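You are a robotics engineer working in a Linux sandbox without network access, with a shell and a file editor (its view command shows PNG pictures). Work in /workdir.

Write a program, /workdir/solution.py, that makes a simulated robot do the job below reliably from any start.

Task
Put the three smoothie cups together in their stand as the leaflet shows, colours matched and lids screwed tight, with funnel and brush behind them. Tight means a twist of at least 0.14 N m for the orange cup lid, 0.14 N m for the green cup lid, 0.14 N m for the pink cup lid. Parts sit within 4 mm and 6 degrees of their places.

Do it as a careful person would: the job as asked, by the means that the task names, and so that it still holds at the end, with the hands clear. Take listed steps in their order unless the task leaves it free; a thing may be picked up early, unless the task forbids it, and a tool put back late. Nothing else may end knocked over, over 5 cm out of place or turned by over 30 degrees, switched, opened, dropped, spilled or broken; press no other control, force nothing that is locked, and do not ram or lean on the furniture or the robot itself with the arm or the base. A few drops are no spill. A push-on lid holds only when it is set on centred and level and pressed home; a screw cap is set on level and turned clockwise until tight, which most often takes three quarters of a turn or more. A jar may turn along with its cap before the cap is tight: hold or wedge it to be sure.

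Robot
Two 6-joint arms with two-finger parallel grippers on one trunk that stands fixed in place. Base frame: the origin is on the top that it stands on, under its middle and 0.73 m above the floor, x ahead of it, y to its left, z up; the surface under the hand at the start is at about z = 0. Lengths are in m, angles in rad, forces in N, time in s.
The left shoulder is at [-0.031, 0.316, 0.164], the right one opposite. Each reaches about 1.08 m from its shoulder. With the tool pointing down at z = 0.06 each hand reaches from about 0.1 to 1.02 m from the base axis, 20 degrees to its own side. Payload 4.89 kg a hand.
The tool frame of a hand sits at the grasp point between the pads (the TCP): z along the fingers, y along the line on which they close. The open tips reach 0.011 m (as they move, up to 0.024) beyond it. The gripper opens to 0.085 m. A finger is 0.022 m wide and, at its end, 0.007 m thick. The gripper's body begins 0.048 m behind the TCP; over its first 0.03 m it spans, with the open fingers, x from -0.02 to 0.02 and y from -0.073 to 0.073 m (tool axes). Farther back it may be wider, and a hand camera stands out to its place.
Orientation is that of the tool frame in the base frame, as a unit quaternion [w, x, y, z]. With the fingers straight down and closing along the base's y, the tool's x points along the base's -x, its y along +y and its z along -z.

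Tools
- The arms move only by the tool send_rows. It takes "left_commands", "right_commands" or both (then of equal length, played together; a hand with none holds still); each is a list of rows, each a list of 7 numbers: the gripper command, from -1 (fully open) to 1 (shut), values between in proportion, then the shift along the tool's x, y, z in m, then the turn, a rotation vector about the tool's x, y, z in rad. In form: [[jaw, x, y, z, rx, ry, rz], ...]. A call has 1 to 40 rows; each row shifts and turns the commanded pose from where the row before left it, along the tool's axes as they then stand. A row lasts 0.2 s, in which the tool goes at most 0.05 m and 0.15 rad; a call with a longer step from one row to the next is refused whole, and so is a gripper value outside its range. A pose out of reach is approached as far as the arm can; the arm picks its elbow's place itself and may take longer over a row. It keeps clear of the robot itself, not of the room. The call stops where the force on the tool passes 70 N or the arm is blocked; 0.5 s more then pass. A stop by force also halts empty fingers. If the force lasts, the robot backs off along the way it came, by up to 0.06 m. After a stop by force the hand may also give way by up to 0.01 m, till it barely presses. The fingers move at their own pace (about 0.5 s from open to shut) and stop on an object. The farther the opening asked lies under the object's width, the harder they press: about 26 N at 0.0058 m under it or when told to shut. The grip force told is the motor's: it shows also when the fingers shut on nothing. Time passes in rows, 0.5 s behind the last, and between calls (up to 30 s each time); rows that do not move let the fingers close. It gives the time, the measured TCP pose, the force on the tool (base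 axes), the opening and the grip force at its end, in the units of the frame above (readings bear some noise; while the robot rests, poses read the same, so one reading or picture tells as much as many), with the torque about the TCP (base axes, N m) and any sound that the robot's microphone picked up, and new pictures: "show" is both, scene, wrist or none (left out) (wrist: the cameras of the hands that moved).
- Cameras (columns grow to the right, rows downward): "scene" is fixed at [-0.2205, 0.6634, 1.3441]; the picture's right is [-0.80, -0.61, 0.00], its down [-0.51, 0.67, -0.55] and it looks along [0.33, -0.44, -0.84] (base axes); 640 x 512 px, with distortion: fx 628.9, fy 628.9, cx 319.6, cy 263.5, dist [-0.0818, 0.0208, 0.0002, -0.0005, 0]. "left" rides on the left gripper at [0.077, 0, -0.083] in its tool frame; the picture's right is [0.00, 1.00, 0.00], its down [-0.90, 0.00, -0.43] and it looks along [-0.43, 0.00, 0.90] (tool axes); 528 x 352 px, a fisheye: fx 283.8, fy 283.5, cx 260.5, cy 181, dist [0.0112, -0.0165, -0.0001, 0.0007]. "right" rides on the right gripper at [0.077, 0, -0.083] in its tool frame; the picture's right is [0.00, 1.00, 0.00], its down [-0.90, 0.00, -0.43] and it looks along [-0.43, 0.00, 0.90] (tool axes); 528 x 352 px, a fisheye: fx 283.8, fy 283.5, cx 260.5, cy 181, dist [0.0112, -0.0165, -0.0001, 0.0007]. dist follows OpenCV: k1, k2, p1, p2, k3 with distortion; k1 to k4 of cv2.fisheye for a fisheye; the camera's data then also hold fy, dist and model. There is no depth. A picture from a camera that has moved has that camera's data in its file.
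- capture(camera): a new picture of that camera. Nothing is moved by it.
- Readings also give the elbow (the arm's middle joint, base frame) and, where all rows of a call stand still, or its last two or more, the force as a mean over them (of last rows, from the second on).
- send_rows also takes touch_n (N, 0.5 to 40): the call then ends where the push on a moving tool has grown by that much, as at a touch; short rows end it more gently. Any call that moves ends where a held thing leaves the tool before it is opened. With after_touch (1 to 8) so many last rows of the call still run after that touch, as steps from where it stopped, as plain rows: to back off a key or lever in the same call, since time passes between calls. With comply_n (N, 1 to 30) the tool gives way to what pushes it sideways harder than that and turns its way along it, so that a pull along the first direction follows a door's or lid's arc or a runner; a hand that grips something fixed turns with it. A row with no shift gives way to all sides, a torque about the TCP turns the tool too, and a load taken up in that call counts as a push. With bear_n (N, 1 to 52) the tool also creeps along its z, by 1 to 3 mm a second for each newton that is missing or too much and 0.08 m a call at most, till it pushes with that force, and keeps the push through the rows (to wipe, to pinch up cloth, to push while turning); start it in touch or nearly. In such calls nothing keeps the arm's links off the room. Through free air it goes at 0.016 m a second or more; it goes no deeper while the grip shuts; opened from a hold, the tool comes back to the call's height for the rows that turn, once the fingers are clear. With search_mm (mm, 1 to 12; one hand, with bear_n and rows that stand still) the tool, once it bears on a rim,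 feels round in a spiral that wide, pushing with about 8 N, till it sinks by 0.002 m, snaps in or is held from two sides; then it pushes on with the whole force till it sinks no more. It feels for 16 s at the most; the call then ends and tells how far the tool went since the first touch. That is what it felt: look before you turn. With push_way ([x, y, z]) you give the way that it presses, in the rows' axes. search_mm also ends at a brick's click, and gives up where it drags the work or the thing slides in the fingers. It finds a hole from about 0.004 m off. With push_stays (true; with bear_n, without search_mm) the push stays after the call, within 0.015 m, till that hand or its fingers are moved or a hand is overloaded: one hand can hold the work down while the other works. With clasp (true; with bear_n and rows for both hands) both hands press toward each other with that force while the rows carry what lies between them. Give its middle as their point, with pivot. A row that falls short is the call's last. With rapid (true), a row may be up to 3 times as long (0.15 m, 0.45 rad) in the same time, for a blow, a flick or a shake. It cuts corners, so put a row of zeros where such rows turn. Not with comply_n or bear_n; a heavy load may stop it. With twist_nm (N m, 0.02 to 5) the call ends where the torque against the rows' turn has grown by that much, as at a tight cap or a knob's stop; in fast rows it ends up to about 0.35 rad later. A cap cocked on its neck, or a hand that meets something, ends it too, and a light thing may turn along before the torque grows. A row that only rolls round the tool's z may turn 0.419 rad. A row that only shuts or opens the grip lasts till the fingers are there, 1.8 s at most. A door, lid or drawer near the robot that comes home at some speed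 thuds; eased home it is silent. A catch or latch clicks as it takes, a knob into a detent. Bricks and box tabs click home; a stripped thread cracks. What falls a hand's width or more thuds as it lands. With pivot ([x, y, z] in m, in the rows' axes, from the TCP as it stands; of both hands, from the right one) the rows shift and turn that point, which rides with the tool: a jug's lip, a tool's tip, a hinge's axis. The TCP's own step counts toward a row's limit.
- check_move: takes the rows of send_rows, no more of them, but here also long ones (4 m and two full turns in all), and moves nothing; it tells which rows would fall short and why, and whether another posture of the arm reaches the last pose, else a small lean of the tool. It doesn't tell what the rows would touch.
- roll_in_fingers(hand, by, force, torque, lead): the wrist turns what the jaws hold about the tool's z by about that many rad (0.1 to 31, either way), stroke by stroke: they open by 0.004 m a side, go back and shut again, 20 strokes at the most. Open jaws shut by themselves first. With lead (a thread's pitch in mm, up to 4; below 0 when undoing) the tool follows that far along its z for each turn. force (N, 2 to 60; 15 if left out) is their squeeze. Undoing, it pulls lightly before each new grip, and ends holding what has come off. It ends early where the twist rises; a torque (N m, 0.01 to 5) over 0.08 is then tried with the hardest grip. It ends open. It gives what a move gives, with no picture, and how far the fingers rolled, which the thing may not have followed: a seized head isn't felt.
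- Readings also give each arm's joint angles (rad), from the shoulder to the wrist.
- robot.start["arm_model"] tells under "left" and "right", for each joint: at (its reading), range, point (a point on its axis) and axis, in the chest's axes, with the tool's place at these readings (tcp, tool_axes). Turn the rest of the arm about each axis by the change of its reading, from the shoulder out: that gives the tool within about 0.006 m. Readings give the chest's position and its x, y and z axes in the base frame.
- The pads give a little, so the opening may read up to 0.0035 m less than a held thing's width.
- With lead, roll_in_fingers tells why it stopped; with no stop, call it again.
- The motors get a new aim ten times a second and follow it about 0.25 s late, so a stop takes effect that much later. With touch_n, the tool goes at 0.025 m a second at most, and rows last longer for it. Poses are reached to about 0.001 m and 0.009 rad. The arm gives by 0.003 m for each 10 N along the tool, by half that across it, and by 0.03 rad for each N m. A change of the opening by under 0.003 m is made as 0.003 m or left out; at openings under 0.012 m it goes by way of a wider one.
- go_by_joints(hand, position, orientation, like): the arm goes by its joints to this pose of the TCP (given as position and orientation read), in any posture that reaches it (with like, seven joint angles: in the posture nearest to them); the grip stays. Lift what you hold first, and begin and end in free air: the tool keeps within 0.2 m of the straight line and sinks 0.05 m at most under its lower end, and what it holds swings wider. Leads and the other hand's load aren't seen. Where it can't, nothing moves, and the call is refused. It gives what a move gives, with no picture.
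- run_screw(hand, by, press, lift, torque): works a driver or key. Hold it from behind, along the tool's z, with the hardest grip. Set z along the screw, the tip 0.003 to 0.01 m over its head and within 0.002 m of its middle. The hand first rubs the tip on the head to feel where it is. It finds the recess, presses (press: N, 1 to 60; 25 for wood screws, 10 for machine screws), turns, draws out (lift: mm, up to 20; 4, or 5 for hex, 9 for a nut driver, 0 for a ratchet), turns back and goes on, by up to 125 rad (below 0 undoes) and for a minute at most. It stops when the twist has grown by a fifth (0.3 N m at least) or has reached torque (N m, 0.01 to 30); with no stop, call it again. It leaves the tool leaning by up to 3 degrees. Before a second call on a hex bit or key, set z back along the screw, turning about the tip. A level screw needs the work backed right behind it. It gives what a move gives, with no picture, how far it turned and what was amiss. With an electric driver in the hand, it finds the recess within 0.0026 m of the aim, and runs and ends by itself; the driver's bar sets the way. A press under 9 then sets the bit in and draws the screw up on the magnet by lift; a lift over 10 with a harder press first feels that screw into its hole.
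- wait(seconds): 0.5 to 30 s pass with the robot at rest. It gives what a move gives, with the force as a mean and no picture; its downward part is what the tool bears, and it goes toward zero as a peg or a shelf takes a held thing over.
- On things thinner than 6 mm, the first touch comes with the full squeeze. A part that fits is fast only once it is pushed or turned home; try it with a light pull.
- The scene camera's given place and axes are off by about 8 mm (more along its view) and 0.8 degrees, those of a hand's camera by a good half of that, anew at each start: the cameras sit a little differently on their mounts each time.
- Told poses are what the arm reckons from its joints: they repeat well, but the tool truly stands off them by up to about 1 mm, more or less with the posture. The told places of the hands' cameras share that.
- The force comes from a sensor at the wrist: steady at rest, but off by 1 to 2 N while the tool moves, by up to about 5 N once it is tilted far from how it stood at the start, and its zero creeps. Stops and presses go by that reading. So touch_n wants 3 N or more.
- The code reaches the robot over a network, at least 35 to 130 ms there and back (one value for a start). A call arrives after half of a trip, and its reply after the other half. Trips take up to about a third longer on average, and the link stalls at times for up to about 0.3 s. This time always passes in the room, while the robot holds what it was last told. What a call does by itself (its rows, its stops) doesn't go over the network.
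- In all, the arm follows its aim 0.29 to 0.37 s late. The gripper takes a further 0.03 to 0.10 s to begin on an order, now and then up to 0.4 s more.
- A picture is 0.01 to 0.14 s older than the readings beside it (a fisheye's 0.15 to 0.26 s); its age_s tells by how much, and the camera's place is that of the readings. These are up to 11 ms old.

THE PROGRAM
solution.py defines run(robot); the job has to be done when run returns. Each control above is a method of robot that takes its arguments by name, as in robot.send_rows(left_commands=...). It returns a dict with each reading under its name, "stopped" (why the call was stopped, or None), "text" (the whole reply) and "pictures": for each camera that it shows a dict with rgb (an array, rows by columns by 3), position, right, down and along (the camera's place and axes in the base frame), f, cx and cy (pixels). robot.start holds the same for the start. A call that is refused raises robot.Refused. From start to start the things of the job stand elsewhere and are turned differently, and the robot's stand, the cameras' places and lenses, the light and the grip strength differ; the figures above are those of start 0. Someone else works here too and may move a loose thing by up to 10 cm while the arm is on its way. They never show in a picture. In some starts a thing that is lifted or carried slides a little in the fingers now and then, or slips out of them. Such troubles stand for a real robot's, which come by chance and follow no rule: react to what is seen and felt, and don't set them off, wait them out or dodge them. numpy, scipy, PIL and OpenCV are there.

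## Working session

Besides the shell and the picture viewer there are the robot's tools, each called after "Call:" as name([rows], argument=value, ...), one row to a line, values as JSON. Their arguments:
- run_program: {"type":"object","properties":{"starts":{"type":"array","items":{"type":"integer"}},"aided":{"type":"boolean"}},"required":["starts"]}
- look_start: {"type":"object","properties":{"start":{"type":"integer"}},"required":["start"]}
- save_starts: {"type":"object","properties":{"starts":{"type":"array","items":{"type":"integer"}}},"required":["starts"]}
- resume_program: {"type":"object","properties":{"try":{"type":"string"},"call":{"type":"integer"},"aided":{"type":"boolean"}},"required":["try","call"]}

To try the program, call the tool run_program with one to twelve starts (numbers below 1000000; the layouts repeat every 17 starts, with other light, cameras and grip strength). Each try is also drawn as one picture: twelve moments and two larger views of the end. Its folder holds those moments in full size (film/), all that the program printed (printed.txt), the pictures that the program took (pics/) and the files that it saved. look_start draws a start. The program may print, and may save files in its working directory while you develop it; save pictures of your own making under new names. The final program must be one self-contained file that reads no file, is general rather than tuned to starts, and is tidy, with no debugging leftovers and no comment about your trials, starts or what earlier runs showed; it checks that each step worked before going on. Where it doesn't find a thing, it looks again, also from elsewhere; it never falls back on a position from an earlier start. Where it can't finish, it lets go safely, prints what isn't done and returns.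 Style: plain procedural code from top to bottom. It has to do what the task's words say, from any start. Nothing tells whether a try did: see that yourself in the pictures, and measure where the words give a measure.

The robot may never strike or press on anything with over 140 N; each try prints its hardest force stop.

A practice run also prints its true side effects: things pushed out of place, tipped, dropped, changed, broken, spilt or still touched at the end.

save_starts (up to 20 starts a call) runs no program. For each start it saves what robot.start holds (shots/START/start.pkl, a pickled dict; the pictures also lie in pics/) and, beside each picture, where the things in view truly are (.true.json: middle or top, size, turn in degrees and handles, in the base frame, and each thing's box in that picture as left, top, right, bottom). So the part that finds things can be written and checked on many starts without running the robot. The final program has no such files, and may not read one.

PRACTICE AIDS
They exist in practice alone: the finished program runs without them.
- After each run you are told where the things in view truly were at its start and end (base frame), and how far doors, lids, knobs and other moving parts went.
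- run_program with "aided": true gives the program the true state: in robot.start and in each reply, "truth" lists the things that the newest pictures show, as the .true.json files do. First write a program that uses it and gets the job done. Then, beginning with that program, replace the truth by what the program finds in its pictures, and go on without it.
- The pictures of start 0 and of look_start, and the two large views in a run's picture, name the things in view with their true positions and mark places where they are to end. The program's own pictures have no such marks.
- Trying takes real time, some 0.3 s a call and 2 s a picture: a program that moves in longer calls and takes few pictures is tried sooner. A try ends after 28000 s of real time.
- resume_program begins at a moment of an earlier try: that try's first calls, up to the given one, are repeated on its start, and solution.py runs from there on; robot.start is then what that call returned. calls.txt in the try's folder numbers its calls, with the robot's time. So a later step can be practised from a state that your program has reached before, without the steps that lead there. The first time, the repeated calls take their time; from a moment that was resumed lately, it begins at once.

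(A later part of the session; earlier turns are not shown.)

Call:
run_program(starts=[1003,151,152,153,154,155,156,157,158,159,160,161], aided=true)

```text
start 1003: the program ran to its end; ended at 710 s after 430 calls; force stops 0; side effects: none; picture: runs/046_start1003/film.png
truly, at the start (base frame, m): smoothie cup stand middle [0.284, 0.099, 0.026], turned -87.0 degrees; orange smoothie cup middle [0.411, 0.416, 0.063], turned -90.0 degrees; mixing grid middle [0.31, 0.526, 0.021], turned -90.0 degrees; orange smoothie straw middle [0.225, -0.131, 0.091], turned -96.0 degrees; green smoothie cup middle [0.411, 0.316, 0.063], turned -90.0 degrees; mixing grid middle [0.146, 0.299, 0.016], turned 156.0 degrees; green smoothie straw middle [0.211, -0.27, 0.091], turned -96.0 degrees; pink smoothie cup middle [0.41, 0.516, 0.063], turned -90.0 degrees; mixing grid middle [0.324, 0.411, 0.021], turned 60.0 degrees; pink smoothie straw middle [0.218, -0.201, 0.091], turned -96.0 degrees; filling funnel middle [0.256, 0.315, 0.032], turned -90.0 degrees; straw brush middle [0.204, -0.34, 0.082], turned -96.0 degrees; orange cup lid middle [0.308, -0.351, 0.024], turned -96.0 degrees; green cup lid middle [0.33, -0.142, 0.024], turned -96.0 degrees; pink cup lid middle [0.369, -0.251, 0.024], turned -96.0 degrees; smoothie cup parts tray middle [0.336, 0.416, 0.005], turned -90.0 degrees
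truly, at the end (base frame, m): smoothie cup stand middle [0.285, 0.1, 0.026], turned -87.0 degrees; orange smoothie cup middle [0.263, 0.189, 0.073], turned -147.0 degrees; orange smoothie straw middle [0.263, 0.189, 0.107], turned -66.0 degrees; green smoothie cup middle [0.268, 0.099, 0.073], turned -161.0 degrees; green smoothie straw middle [0.268, 0.099, 0.107], turned -36.0 degrees; pink smoothie cup middle [0.273, 0.01, 0.073], turned -161.0 degrees; pink smoothie straw middle [0.273, 0.01, 0.107], turned -81.0 degrees; filling funnel middle [0.335, 0.148, 0.042], turned -120.0 degrees; straw brush middle [0.34, 0.058, 0.092], turned -51.0 degrees; orange cup lid middle [0.263, 0.189, 0.137], turned -107.0 degrees; green cup lid middle [0.268, 0.099, 0.137], turned -152.0 degrees; pink cup lid middle [0.273, 0.01, 0.137], turned -137.0 degrees; smoothie cup leaflet middle [0.599, 0.078, 0.133], turned -88.0 degrees; juicing machine parts tray middle [0.568, 0.418, 0.745], turned 90.0 degrees; smoothie cup parts tray middle [0.336, 0.416, 0.005], turned -90.0 degrees; juicing machine fittings tray middle [0.568, -0.218, 0.745], turned 90.0 degrees
All parts are in place and the lids are tight.
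t 710 calls 430 views 97 slid:cup:[1, 0, -2] | again:first grid:True | take@seat_part first grid

start 151: the program ran to its end; ended at 787 s after 458 calls; force stops 0; side effects: none; picture: runs/046_start151/film.png
truly, at the start (base frame, m): smoothie cup stand middle [0.279, 0.189, 0.026], turned -94.0 degrees; orange smoothie cup middle [0.408, 0.505, 0.063], turned 108.0 degrees; mixing grid middle [0.322, 0.59, 0.021], turned -91.0 degrees; orange smoothie straw middle [0.23, -0.027, 0.091], turned -93.0 degrees; green smoothie cup middle [0.403, 0.387, 0.063], turned -4.0 degrees; mixing grid middle [0.151, 0.517, 0.016], turned -5.0 degrees; green smoothie straw middle [0.224, -0.167, 0.091], turned -93.0 degrees; pink smoothie cup middle [0.405, 0.615, 0.063], turned -90.0 degrees; mixing grid middle [0.305, 0.495, 0.021], turned -90.0 degrees; pink smoothie straw middle [0.227, -0.097, 0.091], turned -93.0 degrees; filling funnel middle [0.25, 0.415, 0.032], turned -90.0 degrees; straw brush middle [0.221, -0.237, 0.082], turned -93.0 degrees; orange cup lid middle [0.326, -0.241, 0.024], turned -93.0 degrees; green cup lid middle [0.335, -0.032, 0.024], turned -93.0 degrees; pink cup lid middle [0.38, -0.139, 0.024], turned -93.0 degrees; feed hopper middle [0.465, 0.608, 0.767], turned 90.0 degrees
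truly, at the end (base frame, m): smoothie cup stand middle [0.279, 0.19, 0.026], turned -94.0 degrees; orange smoothie cup middle [0.269, 0.282, 0.073], turned 36.0 degrees; orange smoothie straw middle [0.269, 0.281, 0.107], turned -78.0 degrees; green smoothie cup middle [0.263, 0.192, 0.073], turned -61.0 degrees; green smoothie straw middle [0.263, 0.192, 0.107], turned -63.0 degrees; pink smoothie cup middle [0.257, 0.102, 0.073], turned -161.0 degrees; pink smoothie straw middle [0.258, 0.102, 0.107], turned -77.0 degrees; filling funnel middle [0.335, 0.231, 0.042], turned -119.0 degrees; straw brush middle [0.328, 0.141, 0.092], turned -32.0 degrees; orange cup lid middle [0.269, 0.282, 0.137], turned -134.0 degrees; green cup lid middle [0.263, 0.192, 0.137], turned -164.0 degrees; pink cup lid middle [0.257, 0.102, 0.137], turned -149.0 degrees; smoothie cup leaflet middle [0.604, 0.259, 0.133], turned -88.0 degrees; juicing machine parts tray middle [0.568, 0.518, 0.745], turned 90.0 degrees; juicing bowl middle [0.494, 0.453, 0.788], turned 90.0 degrees; smoothie cup parts tray middle [0.333, 0.516, 0.005], turned -90.0 degrees
All parts are in place and the lids are tight.
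t 787 calls 458 views 103 again:funnel:True | take@seat_part funnel

start 152: the program ran to its end; ended at 746 s after 435 calls; force stops 0; side effects: none; picture: runs/046_start152/film.png
truly, at the start (base frame, m): smoothie cup stand middle [0.225, 0.11, 0.026], turned -96.0 degrees; orange smoothie cup middle [0.362, 0.438, 0.063], turned -91.0 degrees; mixing grid middle [0.275, 0.502, 0.021], turned 86.0 degrees; orange smoothie straw middle [0.19, -0.116, 0.091], turned -94.0 degrees; green smoothie cup middle [0.361, 0.338, 0.063], turned -91.0 degrees; mixing grid middle [0.198, 0.485, 0.021], turned -91.0 degrees; green smoothie straw middle [0.179, -0.256, 0.091], turned -94.0 degrees; pink smoothie cup middle [0.364, 0.538, 0.063], turned -91.0 degrees; mixing grid middle [0.259, 0.403, 0.021], turned -179.0 degrees; pink smoothie straw middle [0.185, -0.186, 0.091], turned -94.0 degrees; filling funnel middle [0.232, 0.322, 0.032], turned 118.0 degrees; straw brush middle [0.174, -0.325, 0.082], turned -94.0 degrees; orange cup lid middle [0.279, -0.333, 0.024], turned -94.0 degrees; green cup lid middle [0.295, -0.124, 0.024], turned -94.0 degrees; pink cup lid middle [0.336, -0.232, 0.024], turned -94.0 degrees; smoothie cup parts tray middle [0.287, 0.439, 0.005], turned -91.0 degrees
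truly, at the end (base frame, m): smoothie cup stand middle [0.225, 0.11, 0.026], turned -96.0 degrees; orange smoothie cup middle [0.219, 0.203, 0.073], turned -164.0 degrees; orange smoothie straw middle [0.219, 0.204, 0.107], turned -47.0 degrees; green smoothie cup middle [0.21, 0.113, 0.073], turned -162.0 degrees; green smoothie straw middle [0.209, 0.112, 0.107], turned -65.0 degrees; pink smoothie cup middle [0.2, 0.024, 0.073], turned -164.0 degrees; pink smoothie straw middle [0.2, 0.025, 0.107], turned -64.0 degrees; filling funnel middle [0.282, 0.15, 0.042], turned 117.0 degrees; straw brush middle [0.273, 0.06, 0.092], turned -64.0 degrees; orange cup lid middle [0.219, 0.203, 0.137], turned -152.0 degrees; green cup lid middle [0.21, 0.113, 0.137], turned -158.0 degrees; pink cup lid middle [0.2, 0.024, 0.137], turned -137.0 degrees; smoothie cup leaflet middle [0.555, 0.14, 0.133], turned -87.0 degrees; juicing machine parts tray middle [0.518, 0.418, 0.745], turned 90.0 degrees; juicing machine fittings tray middle [0.518, -0.218, 0.745], turned 90.0 degrees; shaft seal middle [0.643, -0.328, 0.755], turned 90.0 degrees
All parts are in place and the lids are tight.
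t 746 calls 435 views 98 STOP#364:stopped in row 3 (right hand): | again:orange straw:True | take@seat_part orange straw

start 153: the program ran to its end; ended at 732 s after 430 calls; force stops 0; side effects: none; picture: runs/046_start153/film.png
truly, at the start (base frame, m): smoothie cup stand middle [0.284, 0.099, 0.026], turned -87.0 degrees; orange smoothie cup middle [0.411, 0.416, 0.063], turned -90.0 degrees; mixing grid middle [0.31, 0.526, 0.021], turned -90.0 degrees; orange smoothie straw middle [0.225, -0.131, 0.091], turned -96.0 degrees; green smoothie cup middle [0.411, 0.316, 0.063], turned -90.0 degrees; mixing grid middle [0.146, 0.299, 0.016], turned 156.0 degrees; green smoothie straw middle [0.211, -0.27, 0.091], turned -96.0 degrees; pink smoothie cup middle [0.41, 0.516, 0.063], turned -90.0 degrees; mixing grid middle [0.324, 0.411, 0.021], turned 60.0 degrees; pink smoothie straw middle [0.218, -0.201, 0.091], turned -96.0 degrees; filling funnel middle [0.256, 0.315, 0.032], turned -90.0 degrees; straw brush middle [0.204, -0.34, 0.082], turned -96.0 degrees; orange cup lid middle [0.308, -0.351, 0.024], turned -96.0 degrees; green cup lid middle [0.33, -0.142, 0.024], turned -96.0 degrees; pink cup lid middle [0.369, -0.251, 0.024], turned -96.0 degrees; smoothie cup fittings tray middle [0.309, -0.245, 0.025], turned -96.0 degrees
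truly, at the end (base frame, m): smoothie cup stand middle [0.285, 0.1, 0.026], turned -87.0 degrees; orange smoothie cup middle [0.263, 0.189, 0.073], turned -147.0 degrees; orange smoothie straw middle [0.263, 0.189, 0.107], turned -66.0 degrees; green smoothie cup middle [0.269, 0.099, 0.073], turned -126.0 degrees; green smoothie straw middle [0.27, 0.099, 0.107], turned -36.0 degrees; pink smoothie cup middle [0.274, 0.009, 0.073], turned -147.0 degrees; pink smoothie straw middle [0.273, 0.01, 0.107], turned -81.0 degrees; filling funnel middle [0.334, 0.148, 0.042], turned -105.0 degrees; straw brush middle [0.34, 0.057, 0.092], turned -51.0 degrees; orange cup lid middle [0.263, 0.189, 0.137], turned -107.0 degrees; green cup lid middle [0.269, 0.099, 0.137], turned -154.0 degrees; pink cup lid middle [0.274, 0.009, 0.137], turned -138.0 degrees; smoothie cup leaflet middle [0.599, 0.078, 0.133], turned -88.0 degrees; smoothie cup parts tray middle [0.336, 0.416, 0.005], turned -90.0 degrees; smoothie cup fittings tray middle [0.309, -0.245, 0.025], turned -96.0 degrees
All parts are in place and the lids are tight.
t 732 calls 430 views 97 again:green cup:True | take@seat_part green cup

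start 154: the program ran to its end; ended at 731 s after 430 calls; force stops 0; side effects: none; picture: runs/046_start154/film.png
truly, at the start (base frame, m): smoothie cup stand middle [0.289, 0.092, 0.026], turned -91.0 degrees; orange smoothie cup middle [0.371, 0.403, 0.063], turned 16.0 degrees; mixing grid middle [0.255, 0.525, 0.021], turned -90.0 degrees; orange smoothie straw middle [0.193, -0.117, 0.091], turned -92.0 degrees; green smoothie cup middle [0.355, 0.315, 0.063], turned -90.0 degrees; mixing grid middle [0.109, 0.284, 0.016], turned 90.0 degrees; green smoothie straw middle [0.189, -0.257, 0.091], turned -92.0 degrees; pink smoothie cup middle [0.355, 0.515, 0.063], turned -90.0 degrees; mixing grid middle [0.272, 0.406, 0.021], turned -5.0 degrees; pink smoothie straw middle [0.191, -0.187, 0.091], turned -92.0 degrees; filling funnel middle [0.226, 0.323, 0.032], turned 9.0 degrees; straw brush middle [0.186, -0.326, 0.082], turned -92.0 degrees; orange cup lid middle [0.291, -0.33, 0.024], turned -92.0 degrees; green cup lid middle [0.298, -0.12, 0.024], turned -92.0 degrees; pink cup lid middle [0.345, -0.227, 0.024], turned -92.0 degrees; smoothie cup leaflet middle [0.546, 0.096, 0.133], turned -89.0 degrees
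truly, at the end (base frame, m): smoothie cup stand middle [0.289, 0.093, 0.026], turned -91.0 degrees; orange smoothie cup middle [0.275, 0.184, 0.073], turned -45.0 degrees; orange smoothie straw middle [0.275, 0.184, 0.107], turned -76.0 degrees; green smoothie cup middle [0.273, 0.094, 0.073], turned -163.0 degrees; green smoothie straw middle [0.274, 0.093, 0.107], turned -47.0 degrees; pink smoothie cup middle [0.271, 0.004, 0.073], turned -157.0 degrees; pink smoothie straw middle [0.271, 0.004, 0.107], turned -85.0 degrees; filling funnel middle [0.343, 0.136, 0.042], turned 6.0 degrees; straw brush middle [0.341, 0.047, 0.092], turned -62.0 degrees; orange cup lid middle [0.275, 0.184, 0.137], turned -134.0 degrees; green cup lid middle [0.273, 0.094, 0.137], turned -146.0 degrees; pink cup lid middle [0.271, 0.004, 0.137], turned -149.0 degrees; smoothie cup leaflet middle [0.546, 0.096, 0.133], turned -89.0 degrees; juicing machine parts tray middle [0.518, 0.418, 0.745], turned 90.0 degrees; juicing machine fittings tray middle [0.518, -0.218, 0.745], turned 90.0 degrees; juicing bowl middle [0.444, 0.353, 0.788], turned 90.0 degrees
All parts are in place and the lids are tight.
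t 730 calls 430 views 97

start 155: the program ran to its end; ended at 1038 s after 578 calls; force stops 0; side effects: none; picture: runs/046_start155/film.png
truly, at the start (base frame, m): smoothie cup stand middle [0.247, -0.002, 0.026], turned -93.0 degrees; orange smoothie cup middle [0.39, 0.294, 0.063], turned 87.0 degrees; mixing grid middle [0.305, 0.425, 0.021], turned -90.0 degrees; orange smoothie straw middle [0.225, -0.233, 0.091], turned -92.0 degrees; green smoothie cup middle [0.413, 0.196, 0.063], turned -79.0 degrees; mixing grid middle [0.089, 0.254, 0.016], turned 61.0 degrees; green smoothie straw middle [0.221, -0.373, 0.091], turned -92.0 degrees; pink smoothie cup middle [0.405, 0.415, 0.063], turned -90.0 degrees; mixing grid middle [0.305, 0.295, 0.021], turned -90.0 degrees; pink smoothie straw middle [0.223, -0.303, 0.091], turned -92.0 degrees; filling funnel middle [0.25, 0.215, 0.032], turned -90.0 degrees; straw brush middle [0.219, -0.443, 0.082], turned -92.0 degrees; orange cup lid middle [0.338, -0.458, 0.024], turned -150.0 degrees; green cup lid middle [0.33, -0.237, 0.024], turned -92.0 degrees; pink cup lid middle [0.377, -0.343, 0.024], turned -92.0 degrees; smoothie cup fittings tray middle [0.317, -0.341, 0.025], turned -92.0 degrees
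truly, at the end (base frame, m): smoothie cup stand middle [0.247, -0.002, 0.026], turned -93.0 degrees; orange smoothie cup middle [0.236, 0.09, 0.073], turned 46.0 degrees; orange smoothie straw middle [0.236, 0.09, 0.107], turned -47.0 degrees; green smoothie cup middle [0.231, 0.0, 0.073], turned -105.0 degrees; green smoothie straw middle [0.294, 0.106, 0.02], turned 166.0 degrees; pink smoothie cup middle [0.226, -0.09, 0.073], turned -132.0 degrees; pink smoothie straw middle [0.226, -0.09, 0.107], turned -62.0 degrees; filling funnel middle [0.304, 0.04, 0.042], turned -114.0 degrees; straw brush middle [0.298, -0.049, 0.092], turned -61.0 degrees; orange cup lid middle [0.236, 0.09, 0.137], turned 138.0 degrees; green cup lid middle [0.231, 0.0, 0.137], turned -168.0 degrees; pink cup lid middle [0.226, -0.09, 0.137], turned -118.0 degrees; smoothie cup fittings tray middle [0.317, -0.341, 0.025], turned -92.0 degrees; smoothie cup leaflet middle [0.584, 0.001, 0.133], turned -90.0 degrees
All parts are in place and the lids are tight.
t 1038 calls 578 views 136 view_seat@put_in_seat green straw | slid:straw:[2, 0, 1] | rim:green straw | lower@put_in_seat green straw | slid:straw:[4, 0, 1] | slid:straw:[3, 0, 1] | put_in_seat@seat_part green straw | again:green straw:True | slid:straw:[2, 1, 1] | check_seated@seat_part green straw | again:green straw:False

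start 156: the program ran to its end; ended at 720 s after 415 calls; force stops 0; side effects: none; picture: runs/046_start156/film.png
truly, at the start (base frame, m): smoothie cup stand middle [0.28, 0.0, 0.026], turned -90.0 degrees; orange smoothie cup middle [0.405, 0.315, 0.063], turned -90.0 degrees; mixing grid middle [0.317, 0.401, 0.021], turned -169.0 degrees; orange smoothie straw middle [0.204, -0.241, 0.091], turned -82.0 degrees; green smoothie cup middle [0.405, 0.215, 0.063], turned -90.0 degrees; mixing grid middle [0.094, 0.25, 0.016], turned 46.0 degrees; green smoothie straw middle [0.222, -0.38, 0.091], turned -82.0 degrees; pink smoothie cup middle [0.405, 0.415, 0.063], turned -90.0 degrees; mixing grid middle [0.305, 0.295, 0.021], turned -90.0 degrees; pink smoothie straw middle [0.213, -0.31, 0.091], turned -82.0 degrees; filling funnel middle [0.263, 0.198, 0.032], turned 2.0 degrees; straw brush middle [0.231, -0.449, 0.082], turned -82.0 degrees; orange cup lid middle [0.335, -0.435, 0.024], turned -82.0 degrees; green cup lid middle [0.308, -0.227, 0.024], turned -82.0 degrees; pink cup lid middle [0.371, -0.324, 0.024], turned -82.0 degrees; smoothie cup fittings tray middle [0.312, -0.332, 0.025], turned -82.0 degrees
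truly, at the end (base frame, m): smoothie cup stand middle [0.28, 0.0, 0.026], turned -90.0 degrees; orange smoothie cup middle [0.264, 0.092, 0.073], turned -134.0 degrees; orange smoothie straw middle [0.263, 0.091, 0.107], turned -38.0 degrees; green smoothie cup middle [0.264, 0.001, 0.073], turned -107.0 degrees; green smoothie straw middle [0.265, 0.002, 0.107], turned -67.0 degrees; pink smoothie cup middle [0.264, -0.089, 0.073], turned -147.0 degrees; pink smoothie straw middle [0.264, -0.09, 0.107], turned 179.0 degrees; filling funnel middle [0.333, 0.045, 0.042], turned 0.0 degrees; straw brush middle [0.333, -0.045, 0.092], turned -67.0 degrees; orange cup lid middle [0.264, 0.092, 0.137], turned -160.0 degrees; green cup lid middle [0.264, 0.001, 0.137], turned -115.0 degrees; pink cup lid middle [0.264, -0.089, 0.137], turned -123.0 degrees; smoothie cup parts tray middle [0.33, 0.315, 0.005], turned -90.0 degrees; smoothie cup fittings tray middle [0.312, -0.332, 0.025], turned -82.0 degrees; smoothie cup leaflet middle [0.609, 0.033, 0.133], turned -88.0 degrees
All parts are in place and the lids are tight.
t 720 calls 415 views 94 slid:funnel:[2, 0, 12] | view_seat@put_in_seat green straw

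start 157: the program ran to its end; ended at 745 s after 452 calls; force stops 0; side effects: none; picture: runs/046_start157/film.png
truly, at the start (base frame, m): smoothie cup stand middle [0.259, 0.213, 0.026], turned -97.0 degrees; orange smoothie cup middle [0.403, 0.544, 0.063], turned -89.0 degrees; mixing grid middle [0.3, 0.652, 0.021], turned -89.0 degrees; orange smoothie straw middle [0.218, -0.012, 0.091], turned -90.0 degrees; green smoothie cup middle [0.405, 0.444, 0.063], turned -89.0 degrees; mixing grid middle [0.222, 0.526, 0.021], turned -33.0 degrees; green smoothie straw middle [0.218, -0.152, 0.091], turned -90.0 degrees; pink smoothie cup middle [0.4, 0.644, 0.063], turned -89.0 degrees; mixing grid middle [0.303, 0.522, 0.021], turned -89.0 degrees; pink smoothie straw middle [0.218, -0.082, 0.091], turned -90.0 degrees; filling funnel middle [0.288, 0.435, 0.032], turned -3.0 degrees; straw brush middle [0.218, -0.222, 0.082], turned -90.0 degrees; orange cup lid middle [0.323, -0.222, 0.024], turned -90.0 degrees; green cup lid middle [0.323, -0.012, 0.024], turned -90.0 degrees; pink cup lid middle [0.373, -0.117, 0.024], turned -90.0 degrees; smoothie cup leaflet middle [0.596, 0.219, 0.133], turned -87.0 degrees
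truly, at the end (base frame, m): smoothie cup stand middle [0.259, 0.214, 0.026], turned -97.0 degrees; orange smoothie cup middle [0.253, 0.306, 0.073], turned -82.0 degrees; orange smoothie straw middle [0.254, 0.305, 0.107], turned -75.0 degrees; green smoothie cup middle [0.244, 0.217, 0.073], turned -162.0 degrees; green smoothie straw middle [0.244, 0.217, 0.107], turned -60.0 degrees; pink smoothie cup middle [0.233, 0.127, 0.073], turned -174.0 degrees; pink smoothie straw middle [0.234, 0.127, 0.107], turned -75.0 degrees; filling funnel middle [0.317, 0.252, 0.042], turned -18.0 degrees; straw brush middle [0.308, 0.162, 0.092], turned -30.0 degrees; orange cup lid middle [0.253, 0.306, 0.137], turned -133.0 degrees; green cup lid middle [0.244, 0.217, 0.137], turned -161.0 degrees; pink cup lid middle [0.233, 0.127, 0.137], turned -147.0 degrees; smoothie cup leaflet middle [0.596, 0.219, 0.133], turned -87.0 degrees; juicing machine parts tray middle [0.568, 0.518, 0.745], turned 90.0 degrees; juicing bowl middle [0.494, 0.453, 0.788], turned 90.0 degrees; smoothie cup parts tray middle [0.328, 0.542, 0.005], turned -89.0 degrees
All parts are in place and the lids are tight.
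t 745 calls 452 views 101 slid:cup:[0, 0, -7]

start 158: the program ran to its end; ended at 764 s after 432 calls; force stops 0; side effects: none; picture: runs/046_start158/film.png
truly, at the start (base frame, m): smoothie cup stand middle [0.257, 0.092, 0.026], turned -84.0 degrees; orange smoothie cup middle [0.355, 0.415, 0.063], turned -90.0 degrees; mixing grid middle [0.255, 0.525, 0.021], turned -90.0 degrees; orange smoothie straw middle [0.192, -0.142, 0.091], turned -92.0 degrees; green smoothie cup middle [0.336, 0.332, 0.063], turned -176.0 degrees; mixing grid middle [0.098, 0.258, 0.016], turned -168.0 degrees; green smoothie straw middle [0.187, -0.282, 0.091], turned -92.0 degrees; pink smoothie cup middle [0.355, 0.515, 0.063], turned -90.0 degrees; mixing grid middle [0.255, 0.395, 0.021], turned -90.0 degrees; pink smoothie straw middle [0.189, -0.212, 0.091], turned -92.0 degrees; filling funnel middle [0.2, 0.315, 0.032], turned -90.0 degrees; straw brush middle [0.184, -0.352, 0.082], turned -92.0 degrees; orange cup lid middle [0.285, -0.341, 0.024], turned 4.0 degrees; green cup lid middle [0.297, -0.146, 0.024], turned -92.0 degrees; pink cup lid middle [0.343, -0.253, 0.024], turned -92.0 degrees; smoothie cup fittings tray middle [0.283, -0.251, 0.025], turned -92.0 degrees
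truly, at the end (base frame, m): smoothie cup stand middle [0.257, 0.092, 0.026], turned -84.0 degrees; orange smoothie cup middle [0.231, 0.181, 0.073], turned -160.0 degrees; orange smoothie straw middle [0.231, 0.181, 0.107], turned -78.0 degrees; green smoothie cup middle [0.241, 0.092, 0.073], turned 95.0 degrees; green smoothie straw middle [0.24, 0.091, 0.107], turned -32.0 degrees; pink smoothie cup middle [0.25, 0.002, 0.073], turned -166.0 degrees; pink smoothie straw middle [0.249, 0.001, 0.107], turned -77.0 degrees; filling funnel middle [0.305, 0.142, 0.042], turned -89.0 degrees; straw brush middle [0.315, 0.053, 0.092], turned -62.0 degrees; orange cup lid middle [0.231, 0.181, 0.137], turned -52.0 degrees; green cup lid middle [0.241, 0.092, 0.137], turned -153.0 degrees; pink cup lid middle [0.25, 0.002, 0.137], turned -141.0 degrees; juicing machine parts tray middle [0.518, 0.418, 0.745], turned 90.0 degrees; juicing machine fittings tray middle [0.518, -0.218, 0.745], turned 90.0 degrees; juicing machine lid middle [0.61, 0.345, 0.786], turned 90.0 degrees; shaft seal middle [0.643, -0.328, 0.755], turned 90.0 degrees
All parts are in place and the lids are tight.
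t 764 calls 432 views 99 again:pink lid:True | take@seat_part pink lid | take@seat_part green straw

start 159: the program ran to its end; ended at 770 s after 433 calls; force stops 0; side effects: none; picture: runs/046_start159/film.png
truly, at the start (base frame, m): smoothie cup stand middle [0.336, 0.195, 0.026], turned -92.0 degrees; orange smoothie cup middle [0.412, 0.515, 0.063], turned -92.0 degrees; mixing grid middle [0.315, 0.628, 0.021], turned -92.0 degrees; orange smoothie straw middle [0.209, -0.048, 0.091], turned -89.0 degrees; green smoothie cup middle [0.409, 0.415, 0.063], turned -92.0 degrees; mixing grid middle [0.249, 0.565, 0.021], turned -92.0 degrees; green smoothie straw middle [0.212, -0.188, 0.091], turned -89.0 degrees; pink smoothie cup middle [0.415, 0.615, 0.063], turned -92.0 degrees; mixing grid middle [0.312, 0.498, 0.021], turned -92.0 degrees; pink smoothie straw middle [0.211, -0.118, 0.091], turned -89.0 degrees; filling funnel middle [0.254, 0.42, 0.032], turned -92.0 degrees; straw brush middle [0.214, -0.258, 0.082], turned -89.0 degrees; orange cup lid middle [0.319, -0.256, 0.024], turned -89.0 degrees; green cup lid middle [0.314, -0.046, 0.024], turned -89.0 degrees; pink cup lid middle [0.367, -0.15, 0.024], turned -89.0 degrees; smoothie cup parts tray middle [0.337, 0.517, 0.005], turned -92.0 degrees
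truly, at the end (base frame, m): smoothie cup stand middle [0.336, 0.195, 0.026], turned -92.0 degrees; orange smoothie cup middle [0.323, 0.287, 0.073], turned -162.0 degrees; orange smoothie straw middle [0.321, 0.287, 0.107], turned -74.0 degrees; green smoothie cup middle [0.32, 0.197, 0.073], turned -160.0 degrees; green smoothie straw middle [0.32, 0.196, 0.107], turned -58.0 degrees; pink smoothie cup middle [0.317, 0.107, 0.073], turned -161.0 degrees; pink smoothie straw middle [0.317, 0.106, 0.107], turned -89.0 degrees; filling funnel middle [0.389, 0.239, 0.042], turned -107.0 degrees; straw brush middle [0.387, 0.149, 0.092], turned -44.0 degrees; orange cup lid middle [0.323, 0.287, 0.137], turned -114.0 degrees; green cup lid middle [0.32, 0.197, 0.137], turned -157.0 degrees; pink cup lid middle [0.317, 0.107, 0.137], turned -144.0 degrees; smoothie cup leaflet middle [0.597, 0.181, 0.133], turned -90.0 degrees; juicing machine parts tray middle [0.568, 0.518, 0.745], turned 90.0 degrees; smoothie cup parts tray middle [0.337, 0.517, 0.005], turned -92.0 degrees; juicing bowl middle [0.494, 0.453, 0.788], turned 90.0 degrees
All parts are in place and the lids are tight.
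t 770 calls 433 views 96 slid:grid:[0, 0, -6]

start 160: the program ran to its end; ended at 781 s after 469 calls; force stops 0; side effects: none; picture: runs/046_start160/film.png
truly, at the start (base frame, m): smoothie cup stand middle [0.294, 0.186, 0.026], turned -97.0 degrees; orange smoothie cup middle [0.405, 0.515, 0.063], turned -90.0 degrees; mixing grid middle [0.305, 0.625, 0.021], turned -90.0 degrees; orange smoothie straw middle [0.242, -0.036, 0.091], turned -100.0 degrees; green smoothie cup middle [0.405, 0.415, 0.063], turned -90.0 degrees; mixing grid middle [0.148, 0.505, 0.016], turned 82.0 degrees; green smoothie straw middle [0.218, -0.174, 0.091], turned -100.0 degrees; pink smoothie cup middle [0.405, 0.615, 0.063], turned -90.0 degrees; mixing grid middle [0.305, 0.495, 0.021], turned -90.0 degrees; pink smoothie straw middle [0.23, -0.105, 0.091], turned -100.0 degrees; filling funnel middle [0.25, 0.415, 0.032], turned -90.0 degrees; straw brush middle [0.207, -0.243, 0.082], turned -100.0 degrees; orange cup lid middle [0.31, -0.261, 0.024], turned -100.0 degrees; green cup lid middle [0.346, -0.054, 0.024], turned -100.0 degrees; pink cup lid middle [0.377, -0.166, 0.024], turned -100.0 degrees; smoothie cup parts tray middle [0.33, 0.515, 0.005], turned -90.0 degrees
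truly, at the end (base frame, m): smoothie cup stand middle [0.294, 0.186, 0.026], turned -97.0 degrees; orange smoothie cup middle [0.29, 0.279, 0.073], turned -163.0 degrees; orange smoothie straw middle [0.29, 0.278, 0.107], turned -75.0 degrees; green smoothie cup middle [0.278, 0.189, 0.073], turned -163.0 degrees; green smoothie straw middle [0.277, 0.189, 0.107], turned -70.0 degrees; pink smoothie cup middle [0.267, 0.1, 0.073], turned -163.0 degrees; pink smoothie straw middle [0.267, 0.099, 0.107], turned -81.0 degrees; filling funnel middle [0.352, 0.224, 0.042], turned -105.0 degrees; straw brush middle [0.341, 0.135, 0.092], turned -40.0 degrees; orange cup lid middle [0.29, 0.279, 0.137], turned -128.0 degrees; green cup lid middle [0.278, 0.189, 0.137], turned -164.0 degrees; pink cup lid middle [0.267, 0.1, 0.137], turned -136.0 degrees; smoothie cup leaflet middle [0.607, 0.213, 0.133], turned -91.0 degrees; juicing machine parts tray middle [0.568, 0.518, 0.745], turned 90.0 degrees; smoothie cup parts tray middle [0.33, 0.515, 0.005], turned -90.0 degrees
All parts are in place and the lids are tight.
t 781 calls 469 views 105 STOP#152:stopped in row 11 (left hand): | travel@view_seat first grid | view_seat@put_in_seat first grid | put_in_seat@seat_part first grid | again:first grid:True | STOP#226:stopped in row 7 (right hand): | travel@view_seat orange lid | view_seat@put_in_seat orange lid | put_in_seat@seat_part orange lid | again:orange lid:True | STOP#293:stopped in row 7 (right hand): | travel@view_seat green lid | view_seat@put_in_seat green lid | put_in_seat@seat_part green lid | again:green lid:True

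start 161: the program ran to its end; ended at 754 s after 433 calls; force stops 0; side effects: none; picture: runs/046_start161/film.png
truly, at the start (base frame, m): smoothie cup stand middle [0.316, 0.088, 0.026], turned -101.0 degrees; orange smoothie cup middle [0.404, 0.42, 0.063], turned -89.0 degrees; mixing grid middle [0.303, 0.529, 0.021], turned -89.0 degrees; orange smoothie straw middle [0.227, -0.138, 0.091], turned -94.0 degrees; green smoothie cup middle [0.405, 0.32, 0.063], turned -89.0 degrees; mixing grid middle [0.161, 0.302, 0.016], turned -72.0 degrees; green smoothie straw middle [0.218, -0.278, 0.091], turned -94.0 degrees; pink smoothie cup middle [0.403, 0.52, 0.063], turned -89.0 degrees; mixing grid middle [0.319, 0.42, 0.021], turned 168.0 degrees; pink smoothie straw middle [0.222, -0.208, 0.091], turned -94.0 degrees; filling funnel middle [0.25, 0.318, 0.032], turned -89.0 degrees; straw brush middle [0.214, -0.347, 0.082], turned -94.0 degrees; orange cup lid middle [0.318, -0.354, 0.024], turned -94.0 degrees; green cup lid middle [0.332, -0.144, 0.024], turned -94.0 degrees; pink cup lid middle [0.375, -0.252, 0.024], turned -94.0 degrees; smoothie cup leaflet middle [0.607, 0.104, 0.133], turned -87.0 degrees
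truly, at the end (base frame, m): smoothie cup stand middle [0.316, 0.088, 0.026], turned -101.0 degrees; orange smoothie cup middle [0.318, 0.18, 0.073], turned -177.0 degrees; orange smoothie straw middle [0.318, 0.181, 0.107], turned -74.0 degrees; green smoothie cup middle [0.301, 0.091, 0.073], turned 179.0 degrees; green smoothie straw middle [0.3, 0.092, 0.107], turned -49.0 degrees; pink smoothie cup middle [0.284, 0.003, 0.073], turned -172.0 degrees; pink smoothie straw middle [0.283, 0.002, 0.107], turned -64.0 degrees; filling funnel middle [0.377, 0.122, 0.042], turned -105.0 degrees; straw brush middle [0.36, 0.034, 0.092], turned -53.0 degrees; orange cup lid middle [0.318, 0.18, 0.137], turned -105.0 degrees; green cup lid middle [0.301, 0.091, 0.137], turned -166.0 degrees; pink cup lid middle [0.284, 0.003, 0.137], turned -137.0 degrees; smoothie cup leaflet middle [0.607, 0.104, 0.133], turned -87.0 degrees; juicing machine parts tray middle [0.568, 0.418, 0.745], turned 90.0 degrees; smoothie cup parts tray middle [0.329, 0.419, 0.005], turned -89.0 degrees; juicing bowl middle [0.494, 0.353, 0.788], turned 90.0 degrees
All parts are in place and the lids are tight.
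t 754 calls 433 views 99 slid:cup:[0, 0, -6] | slid:grid:[0, 0, -6]
```

```bash
cd /workdir && awk '/^seat_part green straw/{f=1} f' runs/046_start155/trace.txt | cut -c1-210 | grep -v "fit stand\|refit_stand\|travel .*->\|^ *travel" | head -150
```

```text
seat_part green straw
  plan_transfer green straw [0.2308 0.0001 0.0210] 0.135 () -> ((right,-0.300,0.262,0.785),M)  0.4s
  take green straw right -0.300 0.262
      #374 t660 r x24  at [0.2257, -0.3725, 0.2325] err [0.9, -0.3, -1.6] F [0.0, -0.5, -0.2] gap 0.0232  
    #375 t661 r x2  at [0.2259, -0.3725, 0.2325] err [1.1, -0.3, -1.6] F [-0.6, -0.1, -0.2] gap 0.0331  
    VIEW 84
    find_part (view84) green straw [0.2208 -0.3733 0.0050] 0.012 -> (0.554,[0.2222 -0.3716 0.0000])  0.1s
      fit holder share 0.57 moved [-1.6 -1.1  0. ]
      fit holder share 0.56 moved [-0.  0.  0.]
    fit_holder (view84) green straw -> [0.2206 -0.3727 0.0050]  0.0s
    find_part (view84) pink straw [0.2229 -0.3029 0.0050] 0.012 -> (0.705,[0.2231 -0.3016 0.0050])  0.1s
      fit holder share 0.71 moved [-0.6 -1.1  0. ]
      fit holder share 0.72 moved [ 0. -0.  0.]
    fit_holder (view84) pink straw -> [0.2225 -0.3027 0.0050]  0.0s
    #377 t662 r x1  at [0.2246, -0.3716, 0.2344] err [0.0, 0.1, 0.3] F [0.3, -0.2, 0.1] gap 0.0331  
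    #378 t666 r x12 touch_n at [0.2252, -0.3716, 0.1753] err [0.6, 0.1, 0.2] F [-0.7, -0.1, 0.2] gap 0.0331  
    #379 t667 r x2  at [0.2252, -0.3716, 0.1754] err [0.6, 0.1, 0.3] F [-0.4, -0.5, -0.1] gap 0.0107  
    VIEW 85
    fit_held (view85) straw ([-0.0457 -0.0002 0.1642],[0.2950 0.0016 -0.9555]) (0,0,0,0.025,0.025,0) 0 ((0.225,-0.233,0.005,0.000,0.000,1.000,0.045),(0.225,-0.233,0.005,0.000,0.000,1.000,0.003),(0.221,-0.373,0.
    #381 t668 r x3  at [0.2249, -0.3718, 0.2349] err [-0.3, -0.2, -0.5] F [0.0, -0.5, -0.6] gap 0.0107  
  take  -> True  0.3s
  put_in_seat green straw right 0.785
    view_seat green straw right 0.785
    view_seat  -> None  0.1s
      #382 t673 r x18  at [0.2347, 0.0033, 0.3461] err [1.4, 0.5, -0.3] F [0.0, 0.1, -0.9] gap 0.0104  
    #383 t674 r x2  at [0.2348, 0.0031, 0.346] err [1.5, 0.3, -0.4] F [0.0, -0.3, -0.6] gap 0.0104  
    VIEW 86
      fit lid share 0.86 moved [ 0.5 -0.1  0. ]
    refit_seated (view86) green lid -> True  0.0s
      fit_held (view86) straw ([-0.0457 -0.0002 0.1642],[0.2888 0.0053 -0.9574]) (0.001,0.001,0,0,0.010,0) 0.157 -> (0.792,([-0.0433 0.0001 0.1649],[0.2771 0.0053 -0.9608]))  0.0s
      fit_held (view86) straw ([-0.0433 0.0001 0.1649],[0.2771 0.0053 -0.9608]) (0,0.000,0.015,0,0.160,0) 0.157 -> (0.818,([-0.0429 0.0001 0.1653],[0.2739 0.0053 -0.9617]))  0.0s
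    carried_hold (view86) straw ([-0.0457 -0.0002 0.1642],[0.2888 0.0053 -0.9574]) -> ([-0.0433 0.0001 0.1649],[0.2771 0.0053 -0.9608])  0.1s
    lower right [0.2315 -0.0003 0.0210] 0.135 0.785
      #385 t675 r x1  at [0.2345, 0.0029, 0.334] err [0.1, 0.4, -0.5] F [-0.1, 0.8, -0.9] gap 0.0104  
      #386 t677 r x30 touch_n at [0.2348, 0.0036, 0.3274] err [0.4, 1.1, 141.9] F [-0.2, 0.4, -0.3] gap 0.0104 stopped in row 4 (right hand): the force on the tool changed by as much as was asked; the  
      #387 t678 r x29 touch_n at [0.2343, 0.0037, 0.3274] err [-0.5, 0.1, 141.9] F [0.1, 0.6, 0.7] gap 0.0104 stopped in row 3 (right hand): the force on the tool changed by as much as was asked; the  
      #388 t695 r x3 bear_n,search_mm,push_way at [0.231, 0.0064, 0.3277] err [-3.3, 2.7, 0.3] F [-0.1, -1.2, 5.3] gap 0.0104  
      #389 t696 r x29 touch_n at [0.2311, 0.0067, 0.3278] err [0.1, 0.3, 142.3] F [-0.1, -0.5, 0.9] gap 0.0107 stopped in row 2 (right hand): the force on the tool changed by as much as was asked; the  
      #390 t697 r x1  at [0.2311, 0.0068, 0.346] err [0.0, 0.1, -0.5] F [0.2, 0.3, -1.1] gap 0.0104  
    lower  -> False  0.1s
    view_seat green straw right 0.785
    view_seat  -> None  0.1s
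      #391 t698 r x1  at [0.2342, 0.0026, 0.3461] err [-0.2, 0.1, -0.4] F [0.1, 0.4, -0.9] gap 0.0104  
    #392 t699 r x2  at [0.2341, 0.0026, 0.3461] err [-0.3, 0.1, -0.4] F [0.2, 0.7, -0.9] gap 0.0104  
    VIEW 87
      fit lid share 0.87 moved [-0.7 -0.3  0. ]
    refit_seated (view87) green lid -> True  0.0s
      fit_held (view87) straw ([-0.0433 0.0001 0.1649],[0.2771 0.0053 -0.9608]) (0.001,0.001,0,0,0.010,0) 0.157 -> (0.769,([-0.0397 -0.0001 0.1659],[0.2579 0.0053 -0.9661]))  0.0s
      fit_held (view87) straw ([-0.0397 -0.0001 0.1659],[0.2579 0.0053 -0.9661]) (0,0.000,0.015,0,0.160,0) 0.157 -> (0.740,([-0.0396 -0.0002 0.1661],[0.2567 0.0053 -0.9665]))  0.0s
    carried_hold (view87) straw ([-0.0433 0.0001 0.1649],[0.2771 0.0053 -0.9608]) -> ([-0.0397 -0.0001 0.1659],[0.2579 0.0053 -0.9661])  0.1s
    lower right [0.2308 -0.0004 0.0210] 0.135 0.785
      #394 t701 r x1  at [0.2341, 0.0026, 0.3351] err [0.3, -0.2, 0.5] F [0.1, 0.1, -0.5] gap 0.0104  
      #395 t702 r x30 touch_n at [0.2347, 0.0028, 0.3275] err [0.9, 0.0, 141.9] F [-0.4, -0.4, 0.6] gap 0.0104 stopped in row 4 (right hand): the force on the tool changed by as much as was asked; the  
      #396 t703 r x29 touch_n at [0.2347, 0.0027, 0.3275] err [0.0, -0.1, 141.9] F [-0.6, -0.1, 0.6] gap 0.0104 stopped in row 2 (right hand): the force on the tool changed by as much as was asked; the  
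      #397 t720 r x3 bear_n,search_mm,push_way at [0.2293, 0.002, 0.3273] err [-5.4, -0.7, -0.2] F [1.0, -0.2, 5.2] gap 0.0104  
      #398 t722 r x29 touch_n at [0.2291, 0.002, 0.3273] err [-0.2, 0.0, 141.7] F [0.5, 0.1, 0.4] gap 0.0104 stopped in row 2 (right hand): the force on the tool changed by as much as was asked; the  
      #399 t722 r x1  at [0.2292, 0.0022, 0.3464] err [0.1, 0.2, -0.2] F [0.0, -0.1, -0.8] gap 0.0104  
    lower  -> False  0.1s
    view_seat green straw right 0.785
    view_seat  -> None  0.1s
      #400 t724 r x1  at [0.2342, 0.0031, 0.3464] err [0.4, 0.3, -0.2] F [-0.2, 0.4, -0.7] gap 0.0104  
    #401 t725 r x2  at [0.2345, 0.003, 0.3462] err [0.7, 0.2, -0.4] F [0.1, 0.3, -1.0] gap 0.0104  
    VIEW 88
      fit lid share 0.88 moved [-0.1 -0.3  0. ]
    refit_seated (view88) green lid -> True  0.0s
      fit_held (view88) straw ([-0.0397 -0.0001 0.1659],[0.2579 0.0053 -0.9661]) (0.001,0.001,0,0,0.010,0) 0.157 -> (0.755,([-0.0367 -0.0001 0.1667],[0.2427 0.0053 -0.9701]))  0.0s
      fit_held (view88) straw ([-0.0367 -0.0001 0.1667],[0.2427 0.0053 -0.9701]) (0,0.000,0.015,0,0.160,0) 0.157 -> (0.750,([-0.0365 -0.0001 0.1669],[0.2413 0.0053 -0.9704]))  0.0s
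    carried_hold (view88) straw ([-0.0397 -0.0001 0.1659],[0.2579 0.0053 -0.9661]) -> ([-0.0367 -0.0001 0.1667],[0.2427 0.0053 -0.9701])  0.1s
    lower right [0.2307 -0.0005 0.0210] 0.135 0.785
      #403 t726 r x1  at [0.2335, 0.0026, 0.3351] err [-0.6, -0.4, 0.5] F [0.2, 0.2, -0.7] gap 0.0104  
      #404 t727 r x30 touch_n at [0.2336, 0.0028, 0.3271] err [-0.5, -0.2, 141.5] F [-0.5, 0.0, 0.6] gap 0.0104 stopped in row 4 (right hand): the force on the tool changed by as much as was asked; the  
      #405 t728 r x29 touch_n at [0.2336, 0.0027, 0.3271] err [0.0, -0.1, 141.5] F [-0.3, -0.1, 0.6] gap 0.0104 stopped in row 2 (right hand): the force on the tool changed by as much as was asked; the  
      #406 t746 r x3 bear_n,search_mm,push_way at [0.2295, 0.0, 0.3267] err [-4.1, -2.7, -0.4] F [0.9, 0.3, 5.1] gap 0.0104  
      #407 t747 r x29 touch_n at [0.2293, 0.0002, 0.3267] err [-0.2, 0.2, 141.1] F [-0.5, 0.3, 0.4] gap 0.0104 stopped in row 3 (right hand): the force on the tool changed by as much as was asked; the  
      #408 t748 r x1  at [0.2297, 0.0, 0.3465] err [0.4, -0.2, -0.1] F [0.1, 0.6, -0.8] gap 0.0104  
    lower  -> False  0.1s
  put_in_seat  -> False  1.1s
  set_down green straw right [0.2206 -0.3727 0.0050] 0.262
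      #409 t752 r x18  at [0.2257, -0.3718, 0.2407] err [0.4, -0.4, 0.1] F [-0.6, -0.3, -0.2] gap 0.0104  
    #410 t753 r x2  at [0.2258, -0.3718, 0.2407] err [0.5, -0.4, 0.1] F [-0.2, -0.2, -0.1] gap 0.0104  
    VIEW 89
      fit_held (view89) straw ([-0.0367 -0.0001 0.1667],[0.2427 0.0053 -0.9701]) (0.001,0.001,0,0,0.010,0) 0.157 -> (0.685,([-0.0342 0.0001 0.1673],[0.2321 0.0053 -0.9727]))  0.0s
      fit_held (view89) straw ([-0.0342 0.0001 0.1673],[0.2321 0.0053 -0.9727]) (0,0.000,0.015,0,0.160,0) 0.157 -> (0.685,([-0.0342 0.0001 0.1676],[0.2317 0.0053 -0.9728]))  0.0s
    carried_hold (view89) straw ([-0.0367 -0.0001 0.1667],[0.2427 0.0053 -0.9701]) -> ([-0.0342 0.0001 0.1673],[0.2321 0.0053 -0.9727])  0.1s
    #412 t754 r x1  at [0.2255, -0.371, 0.2407] err [-0.5, 0.4, -0.0] F [-0.1, -0.4, 0.0] gap 0.0104  
    lower right [0.2206 -0.3727 0.0050] 0.045 0.262
      #413 t755 r x1  at [0.2254, -0.3709, 0.2285] err [-0.6, 0.5, -0.2] F [0.0, 0.1, 0.2] gap 0.0104  
      #414 t759 r x12 touch_n at [0.2254, -0.3712, 0.1758] err [-0.6, 0.2, 6.1] F [-0.3, -0.4, 1.3] gap 0.0104 stopped in row 12 (right hand): the force on the tool changed by as much as was asked; the 
    lower  -> True  0.0s
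    #415 t760 r x4 touch_n at [0.2255, -0.3712, 0.1758] err [0.1, 0.0, 15.1] F [-0.1, -0.2, 0.9] gap 0.0104 stopped in row 2 (right hand): the force on the tool changed by as much as was asked; the  
    #416 t761 r x2  at [0.2255, -0.3712, 0.1757] err [0.0, 0.0, -0.1] F [0.1, -0.6, 0.3] gap 0.0232  
    #417 t762 r x3  at [0.2249, -0.3709, 0.2348] err [-0.6, 0.3, 0.0] F [-0.2, 0.0, -0.4] gap 0.0232  
  set_down  -> None  0.1s
  #418 t764 r x2  at [0.2248, -0.3709, 0.2347] err [-0.7, 0.3, -0.1] F [-0.3, 0.1, -0.1] gap 0.0232  
  VIEW 90
  find_again green straw [0.2249 -0.3709 0.2348] view90
    look_for (green straw) [0.2249 -0.3709 0.2348] (view90) 0.130
      find_part (view90) green straw [0.2249 -0.3709 0.2348] 0.130 -> (0.052,[0.2318 -0.3694 0.0000])  0.2s
      find_lying_straw (view90) green straw [0.2249 -0.3709 0.2348] 0.130 -> (0,None,[0.0000 0.0000 1.0000])  0.3s
      look_at [0.2249 -0.3709 0.0000] 0.320
          #420 t766 r x3  at [0.2602, -0.3707, 0.2114] err [0.3, 0.2, -0.4] F [-0.2, -0.9, 1.1] gap 0.0232  
        #421 t767 r x2  at [0.2602, -0.3708, 0.2113] err [0.3, 0.1, -0.5] F [-0.4, -1.1, 0.9] gap 0.0853  
        VIEW 91
      look_at  -> (view91)  0.1s
      find_part (view91) green straw [0.2249 -0.3709 0.0000] 0.220 -> (0.547,[0.2193 -0.3726 0.0000])  0.1s
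        fit holder share 0.51 moved [1.7 0.1 0. ]
        fit holder share 0.51 moved [0. 0. 0.]
      fit_holder (view91) green straw -> [0.2210 -0.3725 0.0050]  0.0s
    look_for  -> True  0.8s
  find_again  -> True  0.8s
  plan_transfer green straw [0.2307 -0.0005 0.0210] 0.135 ((right,-0.300,0.262)) -> ((right,-0.300,0.000,0.785),M)  0.4s
  take green straw right -0.300 0.000
      #423 t770 r x2  at [0.2252, -0.3729, 0.2344] err [0.0, -0.4, 0.3] F [0.0, -0.7, 0.0] gap 0.0331  
    #424 t771 r x2  at [0.2253, -0.3729, 0.2345] err [0.1, -0.4, 0.4] F [-0.3, -0.8, 0.3] gap 0.0331  
    VIEW 92
    find_part (view92) green straw [0.2210 -0.3725 0.0050] 0.012 -> (0.216,[0.2196 -0.3724 0.0050])  0.1s
      fit holder share 0.88 moved [ 1.2 -0.3  0. ]
      fit holder share 0.86 moved [0. 0. 0.]
    fit_holder (view92) green straw -> [0.2208 -0.3727 0.0050]  0.0s
    find_part (view92) pink straw [0.2225 -0.3027 0.0050] 0.012 -> (0.719,[0.2237 -0.3019 0.0050])  0.1s
      fit holder share 0.62 moved [-0.4 -0.5  0. ]
      fit holder share 0.62 moved [0. 0. 0.]
    fit_holder (view92) pink straw -> [0.2233 -0.3024 0.0050]  0.0s
    #426 t772 r x1  at [0.2253, -0.3729, 0.2345] err [0.4, -0.2, 0.4] F [0.3, -0.9, 0.1] gap 0.0331  
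    #427 t775 r x12 touch_n at [0.2251, -0.3728, 0.1753] err [0.2, -0.1, 0.2] F [0.0, -0.1, 0.8] gap 0.0331  
    #428 t776 r x2  at [0.2253, -0.3727, 0.1754] err [0.4, -0.0, 0.3] F [0.3, 0.0, 1.1] gap 0.0107  
    VIEW 93
    fit_held (view93) straw ([-0.0460 -0.0003 0.1641],[0.2950 0.0020 -0.9555]) (0,0,0,0.025,0.025,0) 0 ((0.225,-0.233,0.005,0.000,0.000,1.000,0.045),(0.225,-0.233,0.005,0.000,0.000,1.000,0.003),(0.221,-0.373,0.
    #430 t778 r x3  at [0.2248, -0.3725, 0.235] err [-0.5, 0.2, -0.4] F [0.1, -0.7, 0.0] gap 0.0107  
  take  -> True  0.3s
  put_in_seat green straw right 0.785
    view_seat green straw right 0.785
    view_seat  -> None  0.1s
      #431 t783 r x19  at [0.2337, 0.0032, 0.3456] err [-0.1, 0.1, -0.8] F [0.4, 0.3, -0.9] gap 0.0107  
    #432 t784 r x2  at [0.2338, 0.0031, 0.3456] err [-0.0, 0.0, -0.8] F [0.1, 0.1, -1.0] gap 0.0107  
    VIEW 94
      fit lid share 0.88 moved [-0.2  0.   0. ]
    refit_seated (view94) green lid -> True  0.0s
      fit_held (view94) straw ([-0.0460 -0.0003 0.1641],[0.2963 -0.0059 -0.9551]) (0.001,0.001,0,0,0.010,0) 0.157 -> (0.593,([-0.0427 0.0000 0.1651],[0.2767 -0.0059 -0.9609]))  0.0s
      fit_held (view94) straw ([-0.0427 0.0000 0.1651],[0.2767 -0.0059 -0.9609]) (0,0.000,0.015,0,0.160,0) 0.157 -> (0.630,([-0.0424 0.0001 0.1651],[0.2751 -0.0059 -0.9614]))  0.0s
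    carried_hold (view94) straw ([-0.0460 -0.0003 0.1641],[0.2963 -0.0059 -0.9551]) -> ([-0.0427 0.0000 0.1651],[0.2767 -0.0059 -0.9609])  0.1s
    lower right [0.2306 -0.0008 0.0210] 0.135 0.785
      #434 t785 r x1  at [0.2337, 0.0022, 0.3346] err [-0.2, -0.3, 0.1] F [0.0, 0.6, -1.0] gap 0.0107  
      #435 t786 r x30 touch_n at [0.2339, 0.0026, 0.3262] err [-0.0, 0.1, 140.7] F [0.3, 0.1, 0.3] gap 0.0107 stopped in row 4 (right hand): the force on the tool changed by as much as was asked; the  
      #436 t788 r x29 touch_n at [0.2341, 0.0028, 0.3262] err [0.2, 0.2, 140.7] F [0.0, 0.5, 0.3] gap 0.0107 stopped in row 2 (right hand): the force on the tool changed by as much as was asked; the  
      #437 t805 r x3 bear_n,search_mm,push_way at [0.2334, 0.0077, 0.3255] err [-0.7, 4.9, -0.7] F [0.0, -0.5, 4.3] gap 0.0107  
      #438 t806 r x29 touch_n at [0.2338, 0.0081, 0.3248] err [0.4, 0.4, 139.3] F [0.1, 0.2, -1.1] gap 0.0107 stopped in row 2 (right hand): the force on the tool changed by as much as was asked; the  
      #439 t807 r x1  at [0.2338, 0.0079, 0.3469] err [0.0, -0.2, 0.4] F [0.3, 0.7, -1.0] gap 0.0107  
    lower  -> False  0.1s
    view_seat green straw right 0.785
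```

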